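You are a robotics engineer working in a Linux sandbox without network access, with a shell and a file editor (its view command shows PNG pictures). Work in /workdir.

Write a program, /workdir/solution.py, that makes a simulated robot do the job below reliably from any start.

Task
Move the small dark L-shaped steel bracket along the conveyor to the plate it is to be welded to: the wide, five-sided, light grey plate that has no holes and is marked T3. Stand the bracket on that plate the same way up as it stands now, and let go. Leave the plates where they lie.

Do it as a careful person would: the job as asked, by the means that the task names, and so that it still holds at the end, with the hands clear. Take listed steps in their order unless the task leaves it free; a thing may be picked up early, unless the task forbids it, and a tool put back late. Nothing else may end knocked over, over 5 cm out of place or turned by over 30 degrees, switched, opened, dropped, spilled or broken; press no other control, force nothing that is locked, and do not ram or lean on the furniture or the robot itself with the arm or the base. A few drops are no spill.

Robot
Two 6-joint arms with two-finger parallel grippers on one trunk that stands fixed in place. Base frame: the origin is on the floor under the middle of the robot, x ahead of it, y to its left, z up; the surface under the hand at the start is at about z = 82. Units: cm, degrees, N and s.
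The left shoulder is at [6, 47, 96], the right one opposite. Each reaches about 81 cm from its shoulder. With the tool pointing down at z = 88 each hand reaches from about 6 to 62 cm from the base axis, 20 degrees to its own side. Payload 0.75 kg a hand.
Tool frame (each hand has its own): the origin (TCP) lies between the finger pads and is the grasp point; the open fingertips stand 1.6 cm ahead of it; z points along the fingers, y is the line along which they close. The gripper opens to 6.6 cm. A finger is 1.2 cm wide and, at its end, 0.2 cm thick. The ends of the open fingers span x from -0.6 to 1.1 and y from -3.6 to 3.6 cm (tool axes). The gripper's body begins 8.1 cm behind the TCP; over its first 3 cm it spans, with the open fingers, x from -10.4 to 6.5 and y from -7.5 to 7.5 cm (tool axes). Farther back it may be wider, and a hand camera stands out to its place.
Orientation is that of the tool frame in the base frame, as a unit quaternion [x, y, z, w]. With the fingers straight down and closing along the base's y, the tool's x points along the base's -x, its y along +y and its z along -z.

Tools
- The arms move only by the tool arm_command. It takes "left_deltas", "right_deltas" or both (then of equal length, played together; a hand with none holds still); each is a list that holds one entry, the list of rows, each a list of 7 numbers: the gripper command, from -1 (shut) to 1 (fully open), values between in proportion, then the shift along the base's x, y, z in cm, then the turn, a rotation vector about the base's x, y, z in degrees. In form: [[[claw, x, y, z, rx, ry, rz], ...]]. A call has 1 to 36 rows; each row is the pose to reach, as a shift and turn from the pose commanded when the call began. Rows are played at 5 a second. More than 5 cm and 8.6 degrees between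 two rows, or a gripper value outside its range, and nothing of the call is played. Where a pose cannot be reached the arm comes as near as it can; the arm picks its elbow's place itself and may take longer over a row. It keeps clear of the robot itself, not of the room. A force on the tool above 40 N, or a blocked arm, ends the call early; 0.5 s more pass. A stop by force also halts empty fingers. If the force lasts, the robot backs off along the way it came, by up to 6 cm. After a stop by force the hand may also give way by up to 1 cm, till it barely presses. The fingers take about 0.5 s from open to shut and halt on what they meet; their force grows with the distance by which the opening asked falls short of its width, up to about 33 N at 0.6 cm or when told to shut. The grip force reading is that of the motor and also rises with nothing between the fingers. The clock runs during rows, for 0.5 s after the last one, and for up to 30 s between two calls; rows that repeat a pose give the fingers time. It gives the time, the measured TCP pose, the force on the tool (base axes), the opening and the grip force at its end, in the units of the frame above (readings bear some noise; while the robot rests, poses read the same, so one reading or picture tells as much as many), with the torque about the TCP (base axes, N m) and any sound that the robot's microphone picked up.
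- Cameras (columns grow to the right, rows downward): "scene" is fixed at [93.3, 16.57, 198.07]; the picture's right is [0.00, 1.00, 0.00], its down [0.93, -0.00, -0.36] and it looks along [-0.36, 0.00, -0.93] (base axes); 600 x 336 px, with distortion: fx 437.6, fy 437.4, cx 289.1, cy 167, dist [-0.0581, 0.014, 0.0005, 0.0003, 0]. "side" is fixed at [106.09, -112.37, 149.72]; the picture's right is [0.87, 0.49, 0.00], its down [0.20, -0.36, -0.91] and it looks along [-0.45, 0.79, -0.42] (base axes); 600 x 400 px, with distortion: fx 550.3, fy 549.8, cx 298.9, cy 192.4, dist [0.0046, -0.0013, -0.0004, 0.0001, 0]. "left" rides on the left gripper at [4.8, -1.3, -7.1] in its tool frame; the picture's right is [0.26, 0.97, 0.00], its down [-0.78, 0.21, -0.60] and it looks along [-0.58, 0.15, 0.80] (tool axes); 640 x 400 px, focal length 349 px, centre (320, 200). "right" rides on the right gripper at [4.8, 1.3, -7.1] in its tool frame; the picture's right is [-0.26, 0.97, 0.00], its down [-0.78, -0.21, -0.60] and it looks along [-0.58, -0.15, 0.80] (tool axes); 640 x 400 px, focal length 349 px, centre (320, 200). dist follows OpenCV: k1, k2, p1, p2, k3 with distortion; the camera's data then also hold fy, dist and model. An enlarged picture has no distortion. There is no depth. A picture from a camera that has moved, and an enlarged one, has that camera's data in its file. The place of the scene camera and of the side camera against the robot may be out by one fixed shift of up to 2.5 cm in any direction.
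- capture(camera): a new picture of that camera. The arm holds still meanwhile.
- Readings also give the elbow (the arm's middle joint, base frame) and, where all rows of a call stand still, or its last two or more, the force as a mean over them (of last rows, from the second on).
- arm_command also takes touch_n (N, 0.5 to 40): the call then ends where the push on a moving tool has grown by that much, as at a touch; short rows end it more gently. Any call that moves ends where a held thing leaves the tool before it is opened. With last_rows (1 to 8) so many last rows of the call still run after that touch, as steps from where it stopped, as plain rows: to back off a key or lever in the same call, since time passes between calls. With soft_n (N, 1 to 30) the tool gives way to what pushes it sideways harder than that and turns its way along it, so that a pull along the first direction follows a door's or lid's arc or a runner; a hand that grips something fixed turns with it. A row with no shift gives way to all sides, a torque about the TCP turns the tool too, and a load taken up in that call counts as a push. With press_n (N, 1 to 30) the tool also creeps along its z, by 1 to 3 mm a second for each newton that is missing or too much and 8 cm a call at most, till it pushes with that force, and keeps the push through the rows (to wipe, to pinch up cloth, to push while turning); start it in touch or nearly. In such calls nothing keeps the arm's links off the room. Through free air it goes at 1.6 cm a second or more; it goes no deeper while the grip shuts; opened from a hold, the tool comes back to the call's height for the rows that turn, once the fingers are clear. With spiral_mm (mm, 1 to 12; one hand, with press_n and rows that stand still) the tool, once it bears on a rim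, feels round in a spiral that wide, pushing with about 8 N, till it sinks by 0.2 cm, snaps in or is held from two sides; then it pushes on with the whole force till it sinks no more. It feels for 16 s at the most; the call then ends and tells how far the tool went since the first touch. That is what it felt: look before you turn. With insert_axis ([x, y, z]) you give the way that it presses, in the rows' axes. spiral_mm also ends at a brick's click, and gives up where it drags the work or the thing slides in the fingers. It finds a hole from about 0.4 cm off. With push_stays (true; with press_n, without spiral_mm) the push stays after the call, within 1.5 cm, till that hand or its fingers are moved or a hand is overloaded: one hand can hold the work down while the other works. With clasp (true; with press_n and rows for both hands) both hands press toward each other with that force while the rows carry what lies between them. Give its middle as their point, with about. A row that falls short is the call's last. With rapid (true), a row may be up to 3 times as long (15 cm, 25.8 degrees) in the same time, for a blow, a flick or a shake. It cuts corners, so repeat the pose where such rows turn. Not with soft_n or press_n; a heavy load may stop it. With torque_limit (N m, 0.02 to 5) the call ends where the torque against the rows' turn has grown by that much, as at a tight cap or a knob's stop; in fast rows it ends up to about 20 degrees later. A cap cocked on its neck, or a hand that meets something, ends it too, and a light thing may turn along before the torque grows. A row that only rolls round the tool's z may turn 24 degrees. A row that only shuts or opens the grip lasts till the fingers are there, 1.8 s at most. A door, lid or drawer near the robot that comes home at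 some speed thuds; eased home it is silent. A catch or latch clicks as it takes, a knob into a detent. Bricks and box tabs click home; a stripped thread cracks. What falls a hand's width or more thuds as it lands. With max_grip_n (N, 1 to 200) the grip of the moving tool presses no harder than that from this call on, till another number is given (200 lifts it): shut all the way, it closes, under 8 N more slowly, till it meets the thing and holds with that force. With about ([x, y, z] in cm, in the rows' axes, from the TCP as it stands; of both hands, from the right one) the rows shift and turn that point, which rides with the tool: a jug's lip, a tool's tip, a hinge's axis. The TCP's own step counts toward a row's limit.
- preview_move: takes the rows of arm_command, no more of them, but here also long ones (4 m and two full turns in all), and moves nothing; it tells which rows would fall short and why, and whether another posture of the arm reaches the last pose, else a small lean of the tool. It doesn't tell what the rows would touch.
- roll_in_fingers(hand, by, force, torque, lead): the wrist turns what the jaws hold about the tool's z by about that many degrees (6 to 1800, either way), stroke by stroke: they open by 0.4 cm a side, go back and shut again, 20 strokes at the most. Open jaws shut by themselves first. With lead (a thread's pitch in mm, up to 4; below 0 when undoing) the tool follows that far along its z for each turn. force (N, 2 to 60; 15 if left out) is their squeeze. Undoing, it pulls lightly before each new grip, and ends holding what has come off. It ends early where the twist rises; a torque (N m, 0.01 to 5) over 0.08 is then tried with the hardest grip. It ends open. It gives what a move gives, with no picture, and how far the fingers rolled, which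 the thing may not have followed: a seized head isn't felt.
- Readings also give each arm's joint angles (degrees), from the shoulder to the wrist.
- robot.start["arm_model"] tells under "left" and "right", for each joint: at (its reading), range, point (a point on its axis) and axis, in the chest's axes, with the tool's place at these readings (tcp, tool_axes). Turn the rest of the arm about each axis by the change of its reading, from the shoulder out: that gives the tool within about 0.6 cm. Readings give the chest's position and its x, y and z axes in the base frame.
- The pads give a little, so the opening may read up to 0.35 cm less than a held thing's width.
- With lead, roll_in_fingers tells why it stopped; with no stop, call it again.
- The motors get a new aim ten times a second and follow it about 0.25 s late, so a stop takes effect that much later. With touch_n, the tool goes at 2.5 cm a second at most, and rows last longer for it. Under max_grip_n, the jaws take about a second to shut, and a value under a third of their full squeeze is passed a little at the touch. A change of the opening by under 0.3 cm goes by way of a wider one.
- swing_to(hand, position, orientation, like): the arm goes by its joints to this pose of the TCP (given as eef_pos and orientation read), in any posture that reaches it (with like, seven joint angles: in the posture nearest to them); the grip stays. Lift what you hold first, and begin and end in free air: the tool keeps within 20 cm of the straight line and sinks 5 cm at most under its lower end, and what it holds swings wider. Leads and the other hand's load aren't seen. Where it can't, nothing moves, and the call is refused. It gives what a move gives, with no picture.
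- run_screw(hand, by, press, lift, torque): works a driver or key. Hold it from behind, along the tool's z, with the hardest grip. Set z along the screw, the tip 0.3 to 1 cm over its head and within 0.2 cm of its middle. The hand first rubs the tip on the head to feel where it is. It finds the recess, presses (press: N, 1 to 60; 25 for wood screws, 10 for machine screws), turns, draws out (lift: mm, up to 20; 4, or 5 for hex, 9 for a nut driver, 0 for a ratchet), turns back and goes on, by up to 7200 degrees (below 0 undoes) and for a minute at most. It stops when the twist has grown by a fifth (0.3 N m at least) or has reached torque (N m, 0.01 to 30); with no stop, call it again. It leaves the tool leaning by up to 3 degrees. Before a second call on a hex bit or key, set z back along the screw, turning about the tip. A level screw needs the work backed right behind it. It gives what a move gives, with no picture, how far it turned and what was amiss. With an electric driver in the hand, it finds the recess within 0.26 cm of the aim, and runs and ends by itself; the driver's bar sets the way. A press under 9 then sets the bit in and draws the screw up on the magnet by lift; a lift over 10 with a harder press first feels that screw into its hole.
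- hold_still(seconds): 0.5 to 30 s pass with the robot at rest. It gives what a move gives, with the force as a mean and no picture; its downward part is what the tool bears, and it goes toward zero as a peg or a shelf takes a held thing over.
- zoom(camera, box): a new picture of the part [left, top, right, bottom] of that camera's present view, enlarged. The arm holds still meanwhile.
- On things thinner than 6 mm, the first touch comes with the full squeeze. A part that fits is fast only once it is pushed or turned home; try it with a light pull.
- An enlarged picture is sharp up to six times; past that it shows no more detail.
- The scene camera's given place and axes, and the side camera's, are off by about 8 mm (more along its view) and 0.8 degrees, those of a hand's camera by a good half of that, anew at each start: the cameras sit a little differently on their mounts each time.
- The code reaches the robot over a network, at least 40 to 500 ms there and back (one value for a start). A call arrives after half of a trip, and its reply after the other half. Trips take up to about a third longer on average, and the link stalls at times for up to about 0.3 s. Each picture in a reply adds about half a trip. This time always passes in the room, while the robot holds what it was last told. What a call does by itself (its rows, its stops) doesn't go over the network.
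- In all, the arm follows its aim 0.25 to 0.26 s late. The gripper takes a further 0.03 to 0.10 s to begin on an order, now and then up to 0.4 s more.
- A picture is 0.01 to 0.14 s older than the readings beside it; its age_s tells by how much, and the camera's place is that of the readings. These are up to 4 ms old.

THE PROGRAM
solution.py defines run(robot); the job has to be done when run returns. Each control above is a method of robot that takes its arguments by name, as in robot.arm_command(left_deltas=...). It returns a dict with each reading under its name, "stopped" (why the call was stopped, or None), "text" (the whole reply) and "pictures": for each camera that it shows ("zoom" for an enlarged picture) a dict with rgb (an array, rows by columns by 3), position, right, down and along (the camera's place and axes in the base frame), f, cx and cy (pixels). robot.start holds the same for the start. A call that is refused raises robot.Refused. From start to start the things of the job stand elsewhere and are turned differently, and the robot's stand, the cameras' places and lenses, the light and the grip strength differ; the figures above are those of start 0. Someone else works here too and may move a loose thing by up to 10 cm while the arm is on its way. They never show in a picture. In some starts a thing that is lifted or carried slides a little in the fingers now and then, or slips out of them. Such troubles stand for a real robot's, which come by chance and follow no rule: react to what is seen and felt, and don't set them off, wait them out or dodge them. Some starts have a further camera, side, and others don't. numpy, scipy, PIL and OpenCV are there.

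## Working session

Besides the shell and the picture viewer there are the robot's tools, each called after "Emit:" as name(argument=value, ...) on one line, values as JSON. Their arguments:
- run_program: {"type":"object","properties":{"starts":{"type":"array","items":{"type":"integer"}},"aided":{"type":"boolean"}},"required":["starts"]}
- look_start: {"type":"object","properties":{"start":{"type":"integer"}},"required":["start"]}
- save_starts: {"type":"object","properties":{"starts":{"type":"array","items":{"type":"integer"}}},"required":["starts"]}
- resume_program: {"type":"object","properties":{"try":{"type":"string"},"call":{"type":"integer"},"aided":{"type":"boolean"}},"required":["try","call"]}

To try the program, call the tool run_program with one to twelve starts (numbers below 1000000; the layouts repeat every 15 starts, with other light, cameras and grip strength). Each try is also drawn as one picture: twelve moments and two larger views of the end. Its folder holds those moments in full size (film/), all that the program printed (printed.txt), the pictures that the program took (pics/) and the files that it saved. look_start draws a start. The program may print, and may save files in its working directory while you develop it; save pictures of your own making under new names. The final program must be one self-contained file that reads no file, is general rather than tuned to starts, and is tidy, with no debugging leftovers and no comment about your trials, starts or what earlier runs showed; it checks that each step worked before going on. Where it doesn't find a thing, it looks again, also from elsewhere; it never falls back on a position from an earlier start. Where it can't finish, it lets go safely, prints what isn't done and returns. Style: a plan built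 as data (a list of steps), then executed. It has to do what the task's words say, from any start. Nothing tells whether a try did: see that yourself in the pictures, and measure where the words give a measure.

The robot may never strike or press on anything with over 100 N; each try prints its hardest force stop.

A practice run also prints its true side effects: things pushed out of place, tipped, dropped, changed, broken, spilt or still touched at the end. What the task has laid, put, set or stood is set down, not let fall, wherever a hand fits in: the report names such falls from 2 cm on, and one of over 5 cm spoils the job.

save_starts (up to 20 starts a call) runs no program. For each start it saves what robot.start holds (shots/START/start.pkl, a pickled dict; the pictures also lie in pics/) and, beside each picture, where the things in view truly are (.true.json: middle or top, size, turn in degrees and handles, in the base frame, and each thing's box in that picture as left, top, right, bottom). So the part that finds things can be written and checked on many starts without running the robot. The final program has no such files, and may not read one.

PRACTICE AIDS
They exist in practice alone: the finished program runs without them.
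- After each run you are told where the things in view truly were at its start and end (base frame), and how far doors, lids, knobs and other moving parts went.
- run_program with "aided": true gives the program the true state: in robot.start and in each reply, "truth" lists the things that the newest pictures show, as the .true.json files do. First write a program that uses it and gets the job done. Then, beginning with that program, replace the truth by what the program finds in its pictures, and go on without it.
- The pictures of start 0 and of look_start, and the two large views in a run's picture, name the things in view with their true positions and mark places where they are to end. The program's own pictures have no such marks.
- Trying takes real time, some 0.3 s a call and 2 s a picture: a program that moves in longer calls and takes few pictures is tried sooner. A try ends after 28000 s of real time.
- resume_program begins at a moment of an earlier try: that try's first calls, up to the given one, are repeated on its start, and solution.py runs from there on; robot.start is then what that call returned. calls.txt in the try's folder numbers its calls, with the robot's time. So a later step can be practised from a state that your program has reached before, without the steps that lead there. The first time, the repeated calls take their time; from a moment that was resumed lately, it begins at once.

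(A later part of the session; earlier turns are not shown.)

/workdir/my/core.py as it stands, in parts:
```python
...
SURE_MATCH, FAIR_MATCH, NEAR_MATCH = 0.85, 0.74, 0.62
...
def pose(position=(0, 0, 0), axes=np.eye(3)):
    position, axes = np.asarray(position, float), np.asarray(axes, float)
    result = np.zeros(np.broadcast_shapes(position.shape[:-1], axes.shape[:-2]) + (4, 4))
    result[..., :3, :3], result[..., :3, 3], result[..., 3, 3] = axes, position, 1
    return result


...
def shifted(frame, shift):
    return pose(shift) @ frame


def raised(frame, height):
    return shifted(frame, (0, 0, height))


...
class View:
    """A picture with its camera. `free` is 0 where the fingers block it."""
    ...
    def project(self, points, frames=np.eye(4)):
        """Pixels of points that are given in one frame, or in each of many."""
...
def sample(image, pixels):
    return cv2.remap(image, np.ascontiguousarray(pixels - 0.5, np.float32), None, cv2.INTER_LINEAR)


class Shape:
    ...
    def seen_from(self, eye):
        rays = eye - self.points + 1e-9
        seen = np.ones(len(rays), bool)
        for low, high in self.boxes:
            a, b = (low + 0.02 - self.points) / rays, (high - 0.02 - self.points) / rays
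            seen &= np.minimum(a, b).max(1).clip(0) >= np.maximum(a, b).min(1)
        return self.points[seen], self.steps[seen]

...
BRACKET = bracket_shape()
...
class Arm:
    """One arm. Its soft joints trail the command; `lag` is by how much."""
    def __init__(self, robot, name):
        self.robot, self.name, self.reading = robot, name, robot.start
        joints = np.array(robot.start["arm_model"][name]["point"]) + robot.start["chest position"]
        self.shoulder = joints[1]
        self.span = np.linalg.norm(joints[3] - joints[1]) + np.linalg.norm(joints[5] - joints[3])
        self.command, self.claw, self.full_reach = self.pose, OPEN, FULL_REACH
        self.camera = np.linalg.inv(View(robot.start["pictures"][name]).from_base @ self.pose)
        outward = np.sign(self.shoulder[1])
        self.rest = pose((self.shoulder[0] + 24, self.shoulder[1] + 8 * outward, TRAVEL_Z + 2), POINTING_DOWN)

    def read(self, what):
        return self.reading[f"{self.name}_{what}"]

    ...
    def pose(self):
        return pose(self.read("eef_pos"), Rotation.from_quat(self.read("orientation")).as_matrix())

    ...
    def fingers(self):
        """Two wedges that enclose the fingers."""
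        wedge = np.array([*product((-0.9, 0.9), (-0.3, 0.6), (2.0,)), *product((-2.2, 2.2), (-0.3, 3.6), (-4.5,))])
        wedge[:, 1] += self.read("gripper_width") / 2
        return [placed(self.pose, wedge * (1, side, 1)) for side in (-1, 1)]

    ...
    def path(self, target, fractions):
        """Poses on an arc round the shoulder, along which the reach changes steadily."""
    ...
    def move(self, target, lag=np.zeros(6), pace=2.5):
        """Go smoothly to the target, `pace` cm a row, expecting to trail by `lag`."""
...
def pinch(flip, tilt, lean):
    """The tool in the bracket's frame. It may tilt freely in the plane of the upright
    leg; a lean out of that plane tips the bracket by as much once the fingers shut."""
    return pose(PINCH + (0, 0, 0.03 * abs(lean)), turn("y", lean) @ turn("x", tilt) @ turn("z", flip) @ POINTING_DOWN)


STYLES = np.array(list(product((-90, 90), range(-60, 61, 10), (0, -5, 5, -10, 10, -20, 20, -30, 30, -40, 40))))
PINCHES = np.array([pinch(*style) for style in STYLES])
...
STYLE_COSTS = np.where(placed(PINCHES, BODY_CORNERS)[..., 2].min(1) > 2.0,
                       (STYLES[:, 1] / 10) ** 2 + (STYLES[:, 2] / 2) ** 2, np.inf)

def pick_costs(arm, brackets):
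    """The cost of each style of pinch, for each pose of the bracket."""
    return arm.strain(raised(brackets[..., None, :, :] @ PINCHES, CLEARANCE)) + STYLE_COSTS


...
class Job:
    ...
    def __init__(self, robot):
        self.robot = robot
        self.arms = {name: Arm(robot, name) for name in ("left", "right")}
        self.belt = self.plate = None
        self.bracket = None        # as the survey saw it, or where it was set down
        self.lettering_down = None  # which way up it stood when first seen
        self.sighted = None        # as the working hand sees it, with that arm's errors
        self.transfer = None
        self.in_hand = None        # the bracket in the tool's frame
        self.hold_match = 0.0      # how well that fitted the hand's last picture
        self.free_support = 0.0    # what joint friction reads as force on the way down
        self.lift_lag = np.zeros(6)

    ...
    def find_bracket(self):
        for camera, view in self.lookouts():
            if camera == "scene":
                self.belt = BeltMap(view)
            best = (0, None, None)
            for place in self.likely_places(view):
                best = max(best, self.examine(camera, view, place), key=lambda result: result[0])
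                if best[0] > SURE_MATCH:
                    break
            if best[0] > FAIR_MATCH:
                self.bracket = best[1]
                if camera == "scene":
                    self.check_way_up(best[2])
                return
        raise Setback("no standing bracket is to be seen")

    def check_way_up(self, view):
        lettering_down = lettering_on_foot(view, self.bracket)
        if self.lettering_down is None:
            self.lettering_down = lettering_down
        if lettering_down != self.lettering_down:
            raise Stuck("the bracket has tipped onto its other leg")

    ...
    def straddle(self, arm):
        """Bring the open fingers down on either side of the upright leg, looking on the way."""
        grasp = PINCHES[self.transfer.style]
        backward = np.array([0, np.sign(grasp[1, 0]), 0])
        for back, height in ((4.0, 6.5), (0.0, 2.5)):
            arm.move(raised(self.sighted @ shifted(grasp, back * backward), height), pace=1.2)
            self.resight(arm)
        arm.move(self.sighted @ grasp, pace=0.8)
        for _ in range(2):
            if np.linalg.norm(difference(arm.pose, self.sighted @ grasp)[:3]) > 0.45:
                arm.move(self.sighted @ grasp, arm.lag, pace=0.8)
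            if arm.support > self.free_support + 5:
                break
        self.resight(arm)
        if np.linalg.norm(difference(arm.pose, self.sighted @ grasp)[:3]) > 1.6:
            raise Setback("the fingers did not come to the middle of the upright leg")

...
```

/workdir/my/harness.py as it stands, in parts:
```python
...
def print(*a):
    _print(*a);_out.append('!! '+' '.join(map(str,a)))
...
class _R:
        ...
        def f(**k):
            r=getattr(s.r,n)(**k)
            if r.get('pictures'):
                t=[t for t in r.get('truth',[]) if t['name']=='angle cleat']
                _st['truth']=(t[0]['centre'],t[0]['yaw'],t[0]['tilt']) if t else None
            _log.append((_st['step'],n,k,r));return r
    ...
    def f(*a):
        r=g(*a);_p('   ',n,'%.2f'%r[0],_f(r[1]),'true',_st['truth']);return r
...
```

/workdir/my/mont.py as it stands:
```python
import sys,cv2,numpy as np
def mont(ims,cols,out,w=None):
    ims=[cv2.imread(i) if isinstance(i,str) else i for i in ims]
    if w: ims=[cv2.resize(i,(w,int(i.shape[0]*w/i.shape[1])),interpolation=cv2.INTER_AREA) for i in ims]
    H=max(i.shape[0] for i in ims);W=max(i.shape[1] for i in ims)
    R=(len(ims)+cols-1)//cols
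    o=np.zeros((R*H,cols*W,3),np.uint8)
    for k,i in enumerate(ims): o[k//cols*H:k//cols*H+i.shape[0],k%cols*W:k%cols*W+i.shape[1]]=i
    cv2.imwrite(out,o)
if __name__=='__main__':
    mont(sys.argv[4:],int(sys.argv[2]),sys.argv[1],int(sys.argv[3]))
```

```bash
cd /workdir && for s in 9 2 11; do echo == $s; egrep 'bracket_from_(hand|near)|STYLE|CHOICE|!!' runs/007_start$s/out.txt | cut -c1-130 | head -24; done
cat > my/show.py <<'E'
import pickle,sys,numpy as np,cv2
sys.path.insert(0,'my')
from mont import mont
def pics(d,steps,cams=('left','right')):
    start,log=pickle.load(open(d+'/calls.pkl','rb'))
    for st,n,k,r in log:
        if n=='capture' and k['camera'] in cams and any(st.startswith(s) for s in steps):
            yield st,k['camera'],r
if __name__=='__main__':
    ims=[]
    for a in sys.argv[2:]:
        d,sl=a.split(':',1);P=list(pics('runs/'+d,sys.argv[1].split(',')))
        for st,c,r in eval('P[%s]'%sl):
            im=r['pictures'][c]['rgb'].copy();cv2.putText(im,'%s %s %.0f'%(d,st[:10],r['clock']),(5,20),0,.7,(255,255,0),2);ims.append(im)
    w=480;ims=[cv2.resize(i,(w,300),interpolation=cv2.INTER_AREA) for i in ims]
    while len(ims)%3: ims.append(ims[0]*0)
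    cv2.imwrite('my/a.png',np.vstack([np.hstack(ims[i:i+3]) for i in range(0,len(ims),3)])[...,::-1])
E
python3 my/show.py look,straddle 007_start9:0:3 007_start2:0:3 007_start11:0:6
```

```text
== 9
CHOICE 46.7 [90 60 0] [56.9 -29.4 85.6] y-60 t0
bracket_from_hand 0.81 [37.3 14.4 84.6] y-50 t1 true ([36.9, 14.3, 85.0], -49.0, 0)
STYLE [90 60 0]
bracket_from_near 0.53 [39.3 15.6 84.6] y-52 t2 true ([36.9, 14.3, 85.0], -49.0, 0)
!! Setback: could not straddle its upright leg: the bracket is no longer under the hand
CHOICE 46.4 [90 60 0] [56.9 -29.4 85.6] y-60 t0
bracket_from_hand 0.81 [37.4 14.4 84.5] y-49 t1 true ([36.9, 14.3, 85.0], -49.0, 0)
STYLE [90 60 0]
bracket_from_near 0.51 [39.4 15.6 84.6] y-52 t2 true ([36.9, 14.3, 85.0], -49.0, 0)
!! Setback: could not straddle its upright leg: the bracket is no longer under the hand
CHOICE 46.3 [90 60 0] [56.9 -29.4 85.6] y-60 t0
bracket_from_hand 0.81 [37.3 14.4 84.5] y-49 t1 true ([36.9, 14.3, 85.0], -49.0, 0)
STYLE [90 60 0]
bracket_from_near 0.51 [39.1 15.5 84.7] y-51 t2 true ([36.9, 14.3, 85.0], -49.0, 0)
!! Setback: could not straddle its upright leg: the bracket is no longer under the hand
CHOICE 46.2 [90 60 0] [56.9 -29.4 85.6] y-60 t0
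bracket_from_hand 0.80 [37.4 14.5 84.5] y-49 t1 true ([36.9, 14.3, 85.0], -49.0, 0)
STYLE [90 60 0]
bracket_from_near 0.53 [39.3 15.5 84.6] y-52 t2 true ([36.9, 14.3, 85.0], -49.0, 0)
!! Setback: could not straddle its upright leg: the bracket is no longer under the hand
CHOICE 46.3 [90 60 0] [56.9 -29.4 85.6] y-60 t0
bracket_from_hand 0.80 [37.4 14.5 84.5] y-49 t1 true ([36.9, 14.3, 85.0], -49.0, 0)
STYLE [90 60 0]
bracket_from_near 0.49 [38.9 15.3 84.8] y-52 t1 true ([36.9, 14.3, 85.0], -49.0, 0)
== 2
CHOICE 52.4 [-90 -50 0] [46. 0. 85.] y0 t0
bracket_from_hand 0.82 [55.3 3.5 84.7] y7 t2 true ([55.2, 4.4, 85.0], 8.0, 0)
STYLE [-90 -50 0]
bracket_from_near 0.20 [58.2 5.3 84.9] y5 t3 true ([57.2, 14.0, 85.0], 6.0, 0)
!! Setback: could not straddle its upright leg: the bracket is no longer under the hand
CHOICE 44.3 [-90 -40 0] [46. 0. 85.] y0 t0
bracket_from_hand 0.90 [57.4 13.2 84.7] y5 t2 true ([57.2, 14.0, 85.0], 6.0, 0)
STYLE [-90 -50 0]
bracket_from_near 0.85 [57.7 11.8 83.7] y6 t6 true ([57.2, 14.0, 85.0], 6.0, 0)
bracket_from_near 0.56 [59.7 10. 83.3] y19 t4 true ([57.2, 14.0, 85.0], 6.0, 0)
!! Setback: could not straddle its upright leg: the bracket is no longer under the hand
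CHOICE 45.3 [-90 -40 0] [46. 0. 85.] y0 t0
bracket_from_hand 0.89 [57.4 13.3 84.8] y5 t2 true ([57.2, 14.0, 85.0], 6.0, 0)
STYLE [-90 -50 0]
bracket_from_near 0.83 [57.6 11.9 83.7] y6 t6 true ([57.2, 14.0, 85.0], 6.0, 0)
bracket_from_near 0.58 [59.5 10.9 83.6] y22 t2 true ([57.2, 14.0, 85.0], 6.0, 0)
!! Setback: could not straddle its upright leg: the bracket is no longer under the hand
CHOICE 44.4 [-90 -40 0] [46. 0. 85.] y0 t0
bracket_from_hand 0.90 [57.4 13.3 84.8] y5 t1 true ([57.2, 14.0, 85.0], 6.0, 0)
STYLE [-90 -50 0]
bracket_from_near 0.86 [57.6 12. 83.8] y6 t6 true ([57.2, 14.0, 85.0], 6.0, 0)
bracket_from_near 0.59 [59. 11. 83.7] y18 t4 true ([57.2, 14.0, 85.0], 6.0, 0)
!! Setback: could not straddle its upright leg: the bracket is no longer under the hand
CHOICE 44.7 [-90 -40 0] [46. 0. 85.] y0 t0
== 11
CHOICE 50.2 [-90 -10 -5] [42. 6. 85.] y-15 t0
bracket_from_hand 0.90 [50.5 23.2 83.9] y-40 t5 true ([51.6, 22.0, 85.0], -35.0, 0)
STYLE [-90 -10 0]
bracket_from_near 0.58 [57.6 28. 83.2] y-46 t6 true ([57.7, 24.7, 85.0], -42.0, 0)
!! Setback: could not straddle its upright leg: the bracket is no longer under the hand
CHOICE 70.7 [90 40 0] [42. 2. 85.] y180 t0
bracket_from_hand 0.87 [58.5 25.1 85.1] y-48 t6 true ([57.7, 24.7, 85.0], -42.0, 0)
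STYLE [90 40 0]
bracket_from_near 0.70 [59.2 24.8 85.7] y-46 t5 true ([57.7, 24.7, 85.0], -42.0, 0)
bracket_from_near 0.71 [59.8 25.6 84.5] y-44 t7 true ([57.7, 24.7, 85.0], -42.0, 0)
bracket_from_near 0.57 [60.3 26.2 84.7] y-46 t7 true ([57.7, 24.7, 85.0], -42.0, 0)
!! Setback: could not straddle its upright leg: the bracket is no longer under the hand
CHOICE 70.1 [90 40 0] [42. 2. 85.] y180 t0
bracket_from_hand 0.87 [58.5 25.1 85.3] y-48 t4 true ([57.7, 24.7, 85.0], -42.0, 0)
STYLE [90 40 0]
bracket_from_near 0.65 [59.1 24.8 85.7] y-47 t6 true ([57.7, 24.7, 85.0], -42.0, 0)
bracket_from_near 0.71 [58.4 24.2 85.7] y-46 t6 true ([57.7, 24.7, 85.0], -42.0, 0)
bracket_from_near 0.82 [58.7 24.2 85.8] y-46 t4 true ([57.7, 24.7, 85.0], -42.0, 0)
CHOICE 47.8 [-90 -50 5] [57.2 -18.4 85.6] y130 t0
bracket_from_hand 0.92 [42. -0. 85.9] y-179 t6 true ([42.4, 0.7, 85.0], -173.0, 0)
STYLE [-90 -40 0]
bracket_from_near 0.81 [43.5 -0.1 87.1] y-178 t6 true ([42.4, 0.7, 85.0], -173.0, 0)
bracket_from_near 0.66 [43.4 -0.4 86.9] y-179 t6 true ([42.4, 0.7, 85.0], -173.0, 0)
bracket_from_near 0.83 [43.7 -0.5 87.] y-179 t6 true ([42.4, 0.7, 85.0], -173.0, 0)Traceback (most recent call last):
  File "/workdir/my/show.py", line 14, in <module>
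    im=r['pictures'][c]['rgb'].copy();cv2.putText(im,'%s %s %.0f'%(d,st[:10],r['clock']),(5,20),0,.7,(255,255,0),2);ims.append(im)
                                                                             ~^^^^^^^^^
KeyError: 'clock'
```

View /workdir/my/a.png

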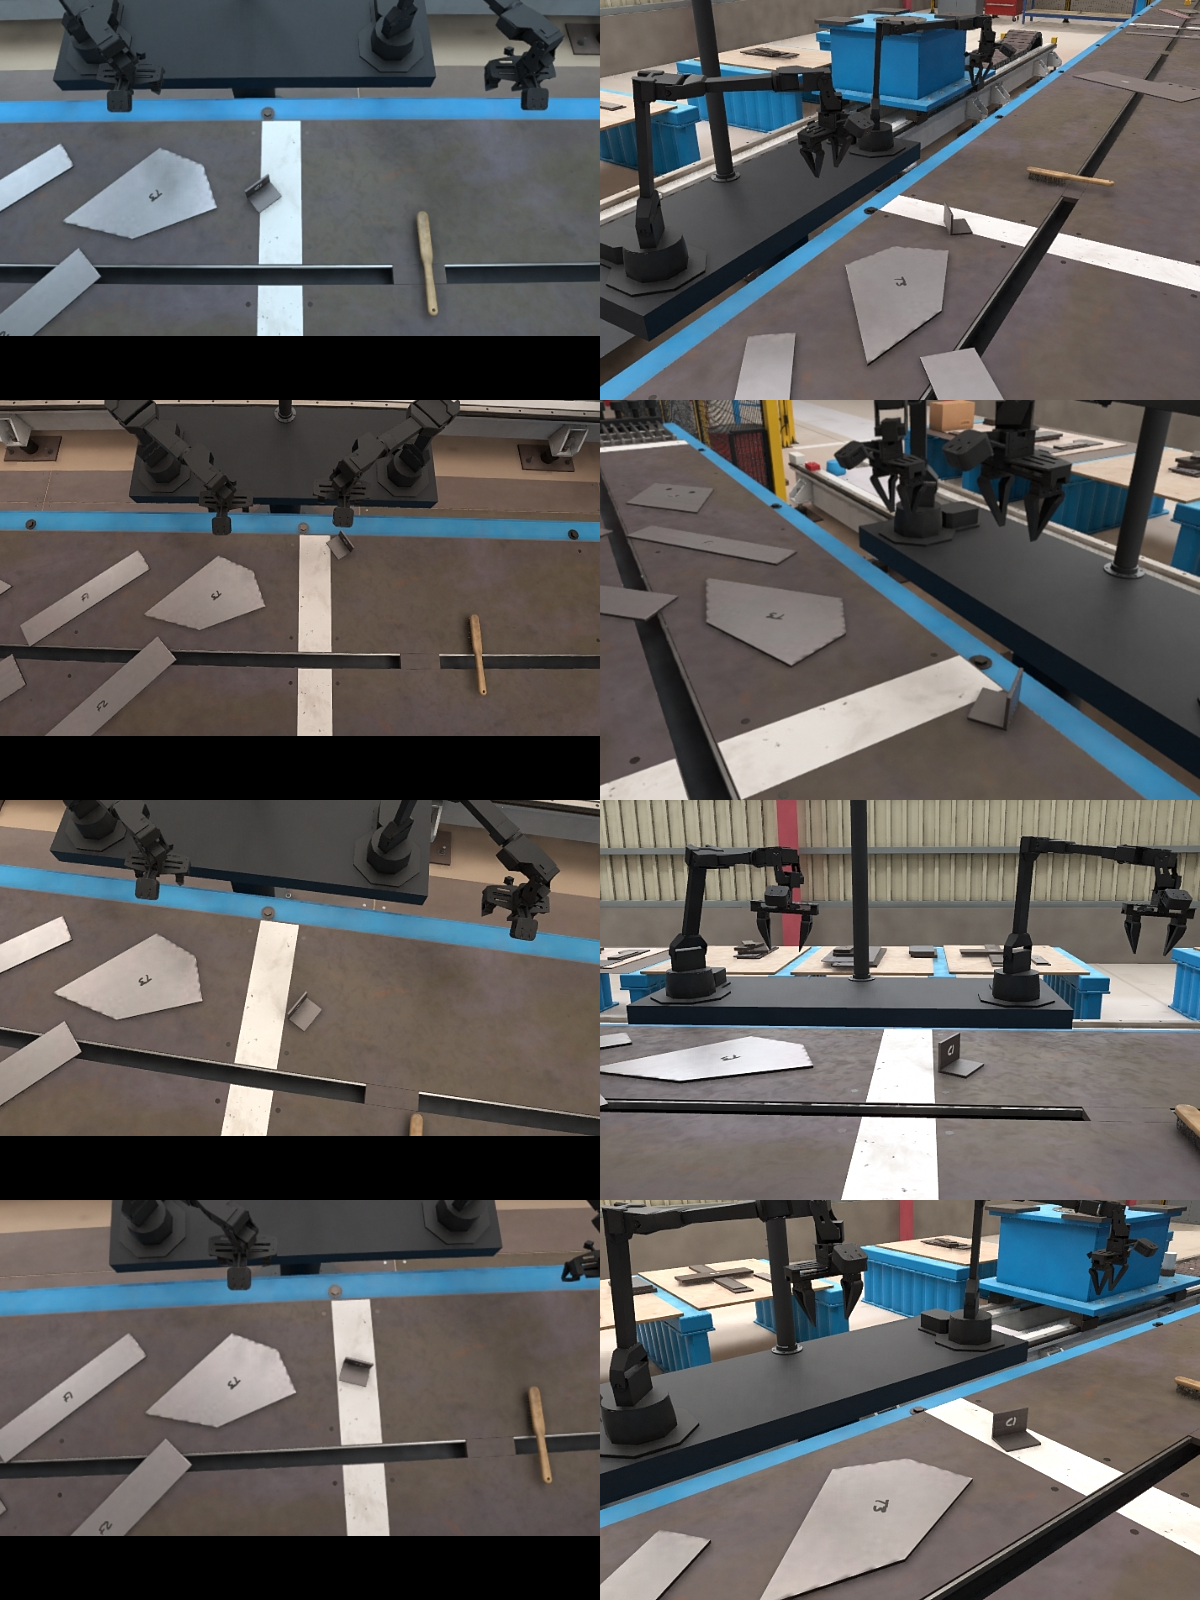

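```bash
cd /workdir && sed -i "s/'%s %s %.0f'%(d,st\[:10\],r\['clock'\])/'%s %s'%(d,st[:10])/" my/show.py && python3 my/show.py look,straddle 007_start9:0:3 007_start2:2:5 007_start11:2:8
```

```text
(no output)
```

View /workdir/my/a.png

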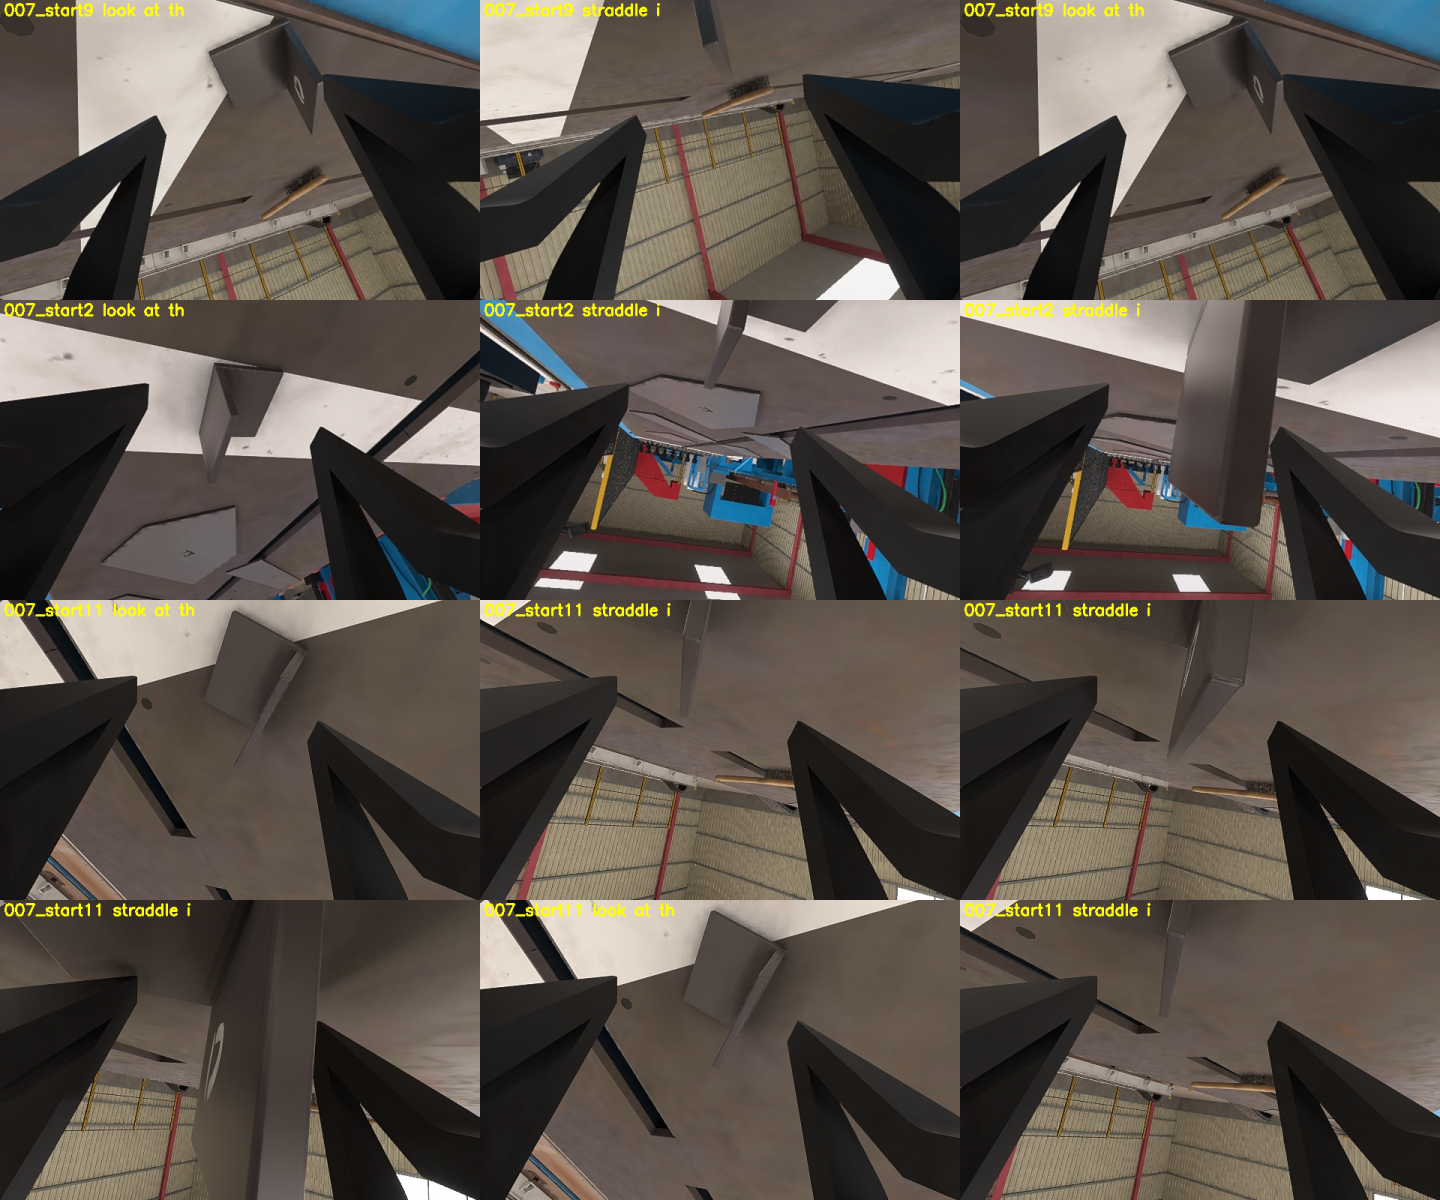

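```bash
cd /workdir && export OMP_NUM_THREADS=1 OPENBLAS_NUM_THREADS=1 && cat > my/vis.py <<'E'
import sys,pickle,numpy as np
sys.path.insert(0,'my')
from core import *
class R: pass
r=R();r.start=pickle.load(open('shots/0/start.pkl','rb'))
arm=Arm(r,'right');pic=r.start['pictures']['right']
view=View(pic,arm.fingers())
def share(tool):  # tool in bracket frame
    B=arm.pose@np.linalg.inv(tool)
    eye=np.linalg.solve(B,np.r_[view.eye,1])[:3]
    p,st=BRACKET.seen_from(eye)
    rays=(eye-p)/np.linalg.norm(eye-p,axis=1,keepdims=True)
    w=np.linalg.norm(np.cross(st,rays),axis=1);w/=w.sum()
    return float(sample(view.free,view.project(p,B)[None])[0]@w)
for flip in(90,-90):
  print('flip',flip)
  for tilt in range(-40,61,20):
    g=pinch(flip,tilt*np.sign(flip),0);bk=np.array([0,np.sign(g[1,0]),0])
    o=[]
    for back,h in((4,6.5),(0,2.5),(0,0)): o.append('%.2f'%share(raised(shifted(g,back*bk),h)))
    o.append('|')
    for back,h in((4,6.5),(6,6),(4,4),(3,2.5),(2,2),(2,1),(1.5,1.5),(1,1)):
        t=shifted(g,back*bk+g[:3,2]*h/g[2,2]);o.append('%.2f(%.0f)'%(share(t),np.linalg.norm(t[:3,3]-g[:3,3])))
    print(tilt,*o)
E
python3 my/vis.py
```

```text
flip 90
-40 0.94 0.87 0.79 | 1.00(7) 1.00(6) 0.90(4) 0.86(3) 0.87(2) 0.75(2) 0.85(2) 0.84(1)
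-20 1.00 0.90 0.85 | 1.00(7) 1.00(7) 0.92(5) 0.91(3) 0.89(2) 0.86(2) 0.87(2) 0.87(1)
0 1.00 0.82 0.89 | 1.00(8) 1.00(8) 0.95(6) 0.92(4) 0.91(3) 0.91(2) 0.92(2) 0.91(1)
20 0.95 0.62 0.73 | 1.00(9) 1.00(10) 1.00(7) 0.93(5) 0.93(3) 0.92(3) 0.92(3) 0.91(2)
40 0.55 0.55 0.68 | 1.00(11) 1.00(13) 1.00(8) 1.00(6) 0.98(4) 0.96(3) 0.92(3) 0.87(2)
60 0.22 0.48 0.78 | 0.89(17) 1.00(17) 0.98(12) 0.97(8) 0.93(6) 0.97(4) 0.91(4) 0.91(3)
flip -90
-40 0.74 0.82 0.78 | 0.83(7) 0.79(6) 0.78(4) 0.76(3) 0.82(2) 0.72(2) 0.82(2) 0.83(1)
-20 0.80 0.87 0.77 | 0.86(7) 0.80(7) 0.84(5) 0.84(3) 0.83(2) 0.84(2) 0.85(2) 0.85(1)
0 0.89 0.61 0.63 | 0.89(8) 0.86(8) 0.88(6) 0.87(4) 0.89(3) 0.88(2) 0.83(2) 0.77(1)
20 0.70 0.56 0.59 | 0.94(9) 0.91(10) 0.90(7) 0.88(5) 0.77(3) 0.79(3) 0.69(3) 0.64(2)
40 0.49 0.52 0.57 | 0.86(11) 1.00(13) 0.90(8) 0.80(6) 0.69(4) 0.71(3) 0.66(3) 0.61(2)
60 0.23 0.35 0.66 | 0.66(17) 0.80(17) 0.72(12) 0.71(8) 0.67(6) 0.72(4) 0.66(4) 0.66(3)
```

```bash
cd /workdir && export OMP_NUM_THREADS=1 OPENBLAS_NUM_THREADS=1 && python3 - <<'E'
s=open('my/core.py').read()
def rep(a,b,n=1):
    global s
    assert s.count(a)==n,(a,s.count(a))
    s=s.replace(a,b)
rep('''        """Bring the open fingers down on either side of the upright leg, looking on the way."""
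        grasp = PINCHES[self.transfer.style]
        backward = np.array([0, np.sign(grasp[1, 0]), 0])
        for back, height in ((4.0, 6.5), (0.0, 2.5)):
            arm.move(raised(self.sighted @ shifted(grasp, back * backward), height), pace=1.2)
''','''        """Bring the open fingers to either side of the upright leg, on a slope that keeps it in view."""
        grasp = PINCHES[self.transfer.style]
        slope = grasp[:3, 2] / grasp[2, 2] + (0, 0.8 * np.sign(grasp[1, 0]), 0)
        for height in (6.5, 4.0, 1.8):
            arm.move(self.sighted @ shifted(grasp, height * slope), pace=1.2)
''')
rep("(STYLES[:, 1] / 10) ** 2 + (STYLES[:, 2] / 2) ** 2, np.inf)","(STYLES[:, 1] / 10) ** 2 + (STYLES[:, 1] / 25) ** 4 + (STYLES[:, 2] / 2) ** 2, np.inf)")
rep('''        self.camera = np.linalg.inv(View''','''        self.distrust = np.zeros(len(STYLES))
        self.camera = np.linalg.inv(View''')
rep("CLEARANCE)) + STYLE_COSTS","CLEARANCE)) + STYLE_COSTS + arm.distrust")
rep('''            if best[0] > FAIR_MATCH:
                self.bracket = best[1]
''','''            if best[0] > FAIR_MATCH:
                self.note_bracket(best[1])
''')
rep('''    def check_way_up(self, view):
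''','''    def note_bracket(self, bracket):
        """A pinch that has left the bracket where it was is less likely to be chosen again."""
        if self.attempt:
            arm, style, place = self.attempt
            if np.linalg.norm(bracket[:3, 3] - place) < 3:
                arm.distrust += 20 * np.exp(-(((STYLES - STYLES[style]) / 15) ** 2).sum(1))
            else:
                for arm in self.arms.values():
                    arm.distrust *= 0
        self.bracket, self.attempt = bracket, None

    def check_way_up(self, view):
''')
rep('''        grasp = PINCHES[self.transfer.style]
        slope''','''        self.attempt = arm, self.transfer.style, self.bracket[:3, 3]
        grasp = PINCHES[self.transfer.style]
        slope''')
rep('''        self.transfer = None
''','''        self.transfer = None
        self.attempt = None        # the arm, style and place of the last pinch
''')
open('my/core.py','w').write(s)
E
cat my/core.py my/harness.py > solution.py
```

```text
(no output)
```

Emit:
run_program(starts=[2,9,11,15,16,17,18,19,20,21,22,25], aided=true)

```text
start 2: the program ran to its end; ended at 134 s after 83 calls; force stops 0; side effects: none; picture: runs/008_start2/film.png
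truly, at the start (base frame, cm): angle cleat middle [55.2, 4.4, 85.0], turned 8.0 degrees; corner tab plate middle [64.7, -25.5, 82.3], turned -49.0 degrees
truly, at the end (base frame, cm): angle cleat middle [60.7, -24.0, 85.6], turned -50.0 degrees; corner tab plate middle [64.7, -25.5, 82.3], turned -49.0 degrees; narrow bright flat bar middle [62.4, -71.4, 82.3], turned 126.0 degrees
Done: the bracket stands on the plate and the hands are clear.

start 9: the program ran to its end; ended at 155 s after 92 calls; force stops 0; side effects: none; picture: runs/008_start9/film.png
truly, at the start (base frame, cm): angle cleat middle [36.9, 14.3, 85.0], turned -49.0 degrees; corner tab plate middle [59.7, -30.5, 82.3], turned -49.0 degrees
truly, at the end (base frame, cm): angle cleat middle [54.8, -27.8, 85.6], turned -50.0 degrees; corner tab plate middle [59.7, -30.5, 82.3], turned -49.0 degrees; narrow bright flat bar middle [57.4, -76.4, 82.3], turned 126.0 degrees
Setback: could not straddle its upright leg: the bracket is no longer under the hand
Done: the bracket stands on the plate and the hands are clear.

start 11: the program ran to its end; ended at 173 s after 91 calls; force stops 0; side effects: none; picture: runs/008_start11/film.png
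truly, at the start (base frame, cm): angle cleat middle [51.6, 22.0, 85.0], turned -35.0 degrees; corner tab plate middle [59.7, -20.5, 82.3], turned -49.0 degrees; wire brush middle [74.5, 77.2, 84.0], turned 180.0 degrees
truly, at the end (base frame, cm): angle cleat middle [56.3, -19.3, 85.6], turned -33.0 degrees; corner tab plate middle [59.7, -20.5, 82.3], turned -49.0 degrees; narrow bright flat bar middle [57.4, -66.4, 82.3], turned 126.0 degrees
Done: the bracket stands on the plate and the hands are clear.

start 15: the program ran to its end; ended at 132 s after 83 calls; force stops 0; side effects: none; picture: runs/008_start15/film.png
truly, at the start (base frame, cm): angle cleat middle [56.0, 7.6, 85.0], turned 38.0 degrees; corner tab plate middle [59.7, -25.5, 82.3], turned -49.0 degrees; wire brush middle [74.5, 50.5, 84.0], turned 180.0 degrees
truly, at the end (base frame, cm): angle cleat middle [55.7, -23.8, 85.6], turned -42.0 degrees; corner tab plate middle [59.7, -25.5, 82.3], turned -49.0 degrees; narrow bright flat bar middle [57.4, -71.4, 82.3], turned 126.0 degrees
Done: the bracket stands on the plate and the hands are clear.

start 16: the program ran to its end; ended at 145 s after 87 calls; force stops 0; side effects: none; picture: runs/008_start16/film.png
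truly, at the start (base frame, cm): angle cleat middle [39.3, 20.7, 85.0], turned 70.0 degrees; corner tab plate middle [59.7, -25.5, 82.3], turned -49.0 degrees
truly, at the end (base frame, cm): angle cleat middle [55.6, -24.5, 85.6], turned -49.0 degrees; corner tab plate middle [59.7, -25.5, 82.3], turned -49.0 degrees; narrow bright flat bar middle [57.4, -71.4, 82.3], turned 126.0 degrees
Done: the bracket stands on the plate and the hands are clear.

start 17: the program ran to its end; ended at 87 s after 59 calls; force stops 0; side effects: none; picture: runs/008_start17/film.png
truly, at the start (base frame, cm): angle cleat middle [55.2, 4.4, 85.0], turned 8.0 degrees; corner tab plate middle [64.7, -25.5, 82.3], turned -49.0 degrees
truly, at the end (base frame, cm): angle cleat middle [60.1, -23.8, 85.6], turned -49.0 degrees; corner tab plate middle [64.7, -25.5, 82.3], turned -49.0 degrees; narrow bright flat bar middle [62.4, -71.4, 82.3], turned 126.0 degrees
Setback: could not straddle its upright leg: the bracket is no longer under the hand
Done: the bracket stands on the plate and the hands are clear.

start 18: the program ran to its end; ended at 186 s after 125 calls; force stops 0; side effects: none; picture: runs/008_start18/film.png
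truly, at the start (base frame, cm): angle cleat middle [42.3, 19.4, 85.0], turned 23.0 degrees; corner tab plate middle [64.7, -25.5, 82.3], turned -49.0 degrees
truly, at the end (base frame, cm): angle cleat middle [59.8, -23.2, 85.6], turned -51.0 degrees; corner tab plate middle [64.7, -25.5, 82.3], turned -49.0 degrees; narrow bright flat bar middle [62.4, -71.4, 82.3], turned 126.0 degrees
Setback: could not carry it: stopped in row 6 (left hand): the held thing left the tool; the commanded pose is now the measured one
Setback: could not straddle its upright leg: the bracket is no longer under the hand
Done: the bracket stands on the plate and the hands are clear.

start 19: the program ran to its end; ended at 121 s after 84 calls; force stops 0; side effects: none; picture: runs/008_start19/film.png
truly, at the start (base frame, cm): angle cleat middle [36.8, 21.1, 85.0], turned -56.0 degrees; corner tab plate middle [59.7, -25.5, 82.3], turned -49.0 degrees
truly, at the end (base frame, cm): angle cleat middle [55.5, -24.8, 85.6], turned -52.0 degrees; corner tab plate middle [59.7, -25.5, 82.3], turned -49.0 degrees; narrow bright flat bar middle [57.4, -71.4, 82.3], turned 126.0 degrees
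Done: the bracket stands on the plate and the hands are clear.

start 20: the program ran to its end; ended at 119 s after 83 calls; force stops 0; side effects: none; picture: runs/008_start20/film.png
truly, at the start (base frame, cm): angle cleat middle [37.5, 15.5, 85.0], turned -80.0 degrees; corner tab plate middle [59.7, -25.5, 82.3], turned -49.0 degrees
truly, at the end (base frame, cm): angle cleat middle [55.4, -23.7, 85.6], turned -41.0 degrees; corner tab plate middle [59.7, -25.5, 82.3], turned -49.0 degrees; narrow bright flat bar middle [57.4, -71.4, 82.3], turned 126.0 degrees
Done: the bracket stands on the plate and the hands are clear.

start 21: the program ran to its end; ended at 193 s after 120 calls; force stops 0; side effects: none; picture: runs/008_start21/film.png
truly, at the start (base frame, cm): angle cleat middle [58.7, 28.4, 85.0], turned 59.0 degrees; corner tab plate middle [59.7, -20.5, 82.3], turned -49.0 degrees
truly, at the end (base frame, cm): angle cleat middle [55.6, -17.9, 85.6], turned -36.0 degrees; corner tab plate middle [59.7, -20.5, 82.3], turned -49.0 degrees; narrow bright flat bar middle [57.4, -66.4, 82.3], turned 126.0 degrees
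Setback: could not carry it: stopped in row 8 (left hand): the held thing left the tool; the commanded pose is now the measured one
Done: the bracket stands on the plate and the hands are clear.

start 22: the program ran to its end; ended at 187 s after 109 calls; force stops 0; side effects: none; picture: runs/008_start22/film.png
truly, at the start (base frame, cm): angle cleat middle [39.5, 20.9, 85.0], turned -159.0 degrees; corner tab plate middle [59.7, -30.5, 82.3], turned -49.0 degrees
truly, at the end (base frame, cm): angle cleat middle [56.2, -28.9, 85.6], turned -51.0 degrees; corner tab plate middle [59.7, -30.5, 82.3], turned -49.0 degrees; narrow bright flat bar middle [57.4, -76.4, 82.3], turned 126.0 degrees
Setback: could not straddle its upright leg: the bracket is no longer under the hand
Done: the bracket stands on the plate and the hands are clear.

start 25: the program ran to its end; ended at 127 s after 84 calls; force stops 0; side effects: none; picture: runs/008_start25/film.png
truly, at the start (base frame, cm): angle cleat middle [54.6, 11.7, 85.0], turned -17.0 degrees; corner tab plate middle [59.7, -25.5, 82.3], turned -49.0 degrees
truly, at the end (base frame, cm): angle cleat middle [55.9, -24.3, 85.6], turned -53.0 degrees; corner tab plate middle [59.7, -25.5, 82.3], turned -49.0 degrees; narrow bright flat bar middle [57.4, -71.4, 82.3], turned 126.0 degrees
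Done: the bracket stands on the plate and the hands are clear.
```

```bash
cd /workdir && cat > my/stats.py <<'E'
import sys,re,glob,numpy as np
for d in sorted(sum([glob.glob('runs/%s_start*'%a) for a in sys.argv[1:]],[])):
    L=open(d+'/out.txt').read().split('\n')
    sc=lambda k:[float(l.split()[1]) for l in L if l.startswith(k)]
    F=[float(m.group(1)) for l in L for m in [re.search(r' F=(\d+)',l)] if m]
    r=[float(m.group(1)) for l in L for m in [re.search(r' r=([\d.]+)',l)] if m]
    H=[(float(m.group(1)),eval(m.group(2))) for l in L for m in [re.search(r'gap (\S+) true (.*)',l)] if m]
    z=[t[0][2]-85 for g,t in H if t];tl=[t[2] for g,t in H if t]
    tz=[float(m.group(1).split()[-1]) for l in L for m in [re.search(r'tcp \[(.*?)\]',l)] if m]
    rel=[eval(m.group(1)) for l in L for m in [re.search(r'RELEASE true (.*) goal',l)] if m]
    afar=sc('bracket_from_afar')
    print(d[5:],'afar',len(afar),'%.2f/%.2f'%(min([a for a in afar if a>.74]+[1]),max([a for a in afar if a<=.74]+[0])),'hand',min(sc('bracket_from_hand')+[1]),'near',sorted(sc('bracket_from_near'))[:3],'hold',min(sc('HOLD')+[1]),'slid',len(sc('bracket_in')),'tcpz',max(tz+[0]),'F',max(F),'r',max(r),'h %.1f..%.1f tilt %d'%(min(z),max(z),max(tl)) if z else '','rel',[(t[0][2],t[2]) for t in rel if t],[l[7:-1] for l in L if l.startswith('STYLE')])
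E
python3 my/stats.py 008; python3 my/stats.py 007 | cut -c1-200
```

```text
008_start11 afar 3 0.97/0.00 hand 0.9 near [0.86, 0.87, 0.89] hold 0.81 slid 1 tcpz 3.6 F 28.0 r 55.3 h 2.7..4.3 tilt 7 rel [(85.0, 0), (85.8, 4)] ['-90 -20 0', '90 20 0']
008_start15 afar 3 0.94/0.00 hand 0.82 near [0.75, 0.75, 0.77] hold 0.89 slid 0 tcpz 3.6 F 28.0 r 52.4 h 2.6..4.6 tilt 5 rel [(85.0, 0), (85.6, 0)] ['-90 -40 0', '90 30 0']
008_start16 afar 6 0.95/0.74 hand 0.94 near [0.77, 0.83, 0.84] hold 0.77 slid 1 tcpz 4.3 F 25.0 r 54.3 h 3.2..4.1 tilt 8 rel [(85.3, 6), (85.6, 0)] ['-90 -30 0', '90 30 0']
008_start17 afar 3 0.90/0.00 hand 0.83 near [0.14, 0.73, 0.77] hold 0.9 slid 0 tcpz 3.8 F 30.0 r 54.7 h 4.0..5.1 tilt 4 rel [(85.8, 3)] ['-90 -40 0', '90 40 -5']
008_start18 afar 7 0.80/0.72 hand 0.88 near [0.39, 0.74, 0.77] hold 0.9 slid 0 tcpz 3.9 F 27.0 r 53.0 h 3.4..4.1 tilt 5 rel [(85.0, 1), (85.6, 0)] ['-90 -30 0', '-90 -30 0', '-90 -30 0', '90 40 -5']
008_start19 afar 3 0.94/0.00 hand 0.92 near [0.81, 0.88, 0.88] hold 0.91 slid 0 tcpz 3.4 F 28.0 r 53.1 h 2.9..4.3 tilt 5 rel [(85.0, 0), (85.6, 0)] ['-90 -30 0', '90 30 0']
008_start2 afar 3 0.93/0.00 hand 0.83 near [0.71, 0.75, 0.75] hold 0.85 slid 0 tcpz 3.9 F 28.0 r 53.2 h 2.5..4.1 tilt 4 rel [(85.0, 0), (85.7, 1)] ['-90 -50 0', '90 30 -5']
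008_start20 afar 3 0.93/0.00 hand 0.91 near [0.84, 0.85, 0.9] hold 0.87 slid 0 tcpz 3.9 F 27.0 r 51.1 h 2.8..4.3 tilt 3 rel [(85.0, 0), (85.6, 0)] ['90 -30 0', '90 30 0']
008_start21 afar 13 0.92/0.70 hand 0.81 near [0.81, 0.82, 0.82] hold 0.83 slid 2 tcpz 5.3 F 25.0 r 55.5 h 1.3..5.3 tilt 7 rel [(85.0, 0), (85.6, 1)] ['-90 -20 0', '-90 -20 0', '90 30 0']
008_start22 afar 14 0.94/0.64 hand 0.83 near [0.39, 0.86, 0.87] hold 0.75 slid 1 tcpz 4.0 F 27.0 r 54.6 h 2.8..4.5 tilt 6 rel [(85.1, 3), (85.7, 1)] ['90 -30 0', '90 0 0', '90 40 0']
008_start25 afar 3 0.95/0.00 hand 0.86 near [0.83, 0.85, 0.88] hold 0.89 slid 0 tcpz 3.8 F 29.0 r 54.9 h 3.1..4.2 tilt 4 rel [(85.0, 0), (85.6, 0)] ['-90 -20 -10', '90 30 0']
008_start9 afar 4 0.94/0.00 hand 0.93 near [0.42, 0.88, 0.91] hold 0.9 slid 0 tcpz 3.6 F 26.0 r 52.7 h 3.3..4.2 tilt 3 rel [(85.0, 0), (85.6, 0)] ['-90 -20 0', '90 30 0', '90 20 0']
007_start0 afar 3 0.93/0.00 hand 0.79 near [0.72, 0.73, 0.82] hold 0.9 slid 0 tcpz 3.8 F 25.0 r 51.4 h 2.7..4.5 tilt 4 rel [(85.0, 0), (85.7, 2)] ['-90 -40 0', '90 20 0']
007_start1 afar 6 0.93/0.72 hand 0.93 near [0.82, 0.84, 0.86] hold 0.87 slid 0 tcpz 3.6 F 27.0 r 51.6 h 3.2..4.0 tilt 4 rel [(85.0, 0), (85.6, 0)] ['-90 -30 0', '90 30 0']
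007_start10 afar 4 0.95/0.00 hand 0.85 near [0.35, 0.72, 0.77] hold 0.85 slid 0 tcpz 4.2 F 31.0 r 55.9 h 3.1..4.2 tilt 3 rel [(85.0, 0), (85.6, 0)] ['-90 -30 -5', '-90 -20 -10', '90 30 0']
007_start11 afar 5 0.93/0.00 hand 0.87 near [0.57, 0.58, 0.65] hold 0.82 slid 0 tcpz 3.6 F 28.0 r 55.5 h 2.8..6.0 tilt 7 rel [(85.0, 1), (85.6, 0)] ['-90 -10 0', '90 40 0', '90 40 0', '-90 -40 0']
007_start13 afar 5 0.94/0.67 hand 0.86 near [0.83, 0.86, 0.86] hold 0.89 slid 0 tcpz 3.4 F 27.0 r 51.4 h 2.8..4.3 tilt 3 rel [(85.0, 0), (85.6, 0)] ['90 -30 0', '90 40 0']
007_start14 afar 3 0.96/0.00 hand 0.94 near [0.79, 0.79, 0.9] hold 0.88 slid 0 tcpz 3.5 F 29.0 r 52.8 h 3.0..4.4 tilt 4 rel [(85.0, 1), (85.7, 2)] ['-90 -20 0', '90 30 0']
007_start2 afar 11 0.93/0.29 hand 0.82 near [0.2, 0.56, 0.57] hold 0.86 slid 1 tcpz 3.9 F 29.0 r 52.3 h 2.7..4.7 tilt 4 rel [(85.0, 0), (85.7, 1)] ['-90 -50 0', '-90 -50 0', '-90 -50 0', '-90 -50 0', 
007_start4 afar 5 0.94/0.39 hand 0.91 near [0.87, 0.87, 0.88] hold 0.8 slid 2 tcpz 7.0 F 25.0 r 56.3 h 0.6..4.0 tilt 7 rel [(85.0, 0), (85.6, 0)] ['-90 -30 0', '90 20 0', '90 20 0']
007_start5 afar 5 0.95/0.39 hand 0.9 near [0.05, 0.81, 0.83] hold 0.79 slid 0 tcpz 4.1 F 26.0 r 51.9 h 3.1..4.5 tilt 7 rel [(85.0, 0), (85.7, 3)] ['90 -20 0', '90 40 0', '90 20 0']
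007_start6 afar 3 0.96/0.00 hand 0.8 near [0.79, 0.82, 0.83] hold 0.85 slid 0 tcpz 3.5 F 24.0 r 50.9 h 3.3..4.1 tilt 3 rel [(85.0, 0), (85.6, 0)] ['-90 -30 0', '90 30 0']
007_start8 afar 3 0.93/0.00 hand 0.89 near [0.74, 0.76, 0.8] hold 0.89 slid 0 tcpz 3.9 F 27.0 r 52.9 h 2.9..4.5 tilt 6 rel [(85.0, 0), (85.7, 2)] ['-90 -30 0', '90 30 0']
007_start9 afar 8 0.94/0.00 hand 0.8 near [0.49, 0.5, 0.5] hold 1 slid 0 tcpz 0 F 24.0 r 51.5  rel [] ['90 60 0', '90 60 0', '90 60 0', '90 60 0', '90 60 0', '90 60 0', '90 60 0', '90 60 0']
```

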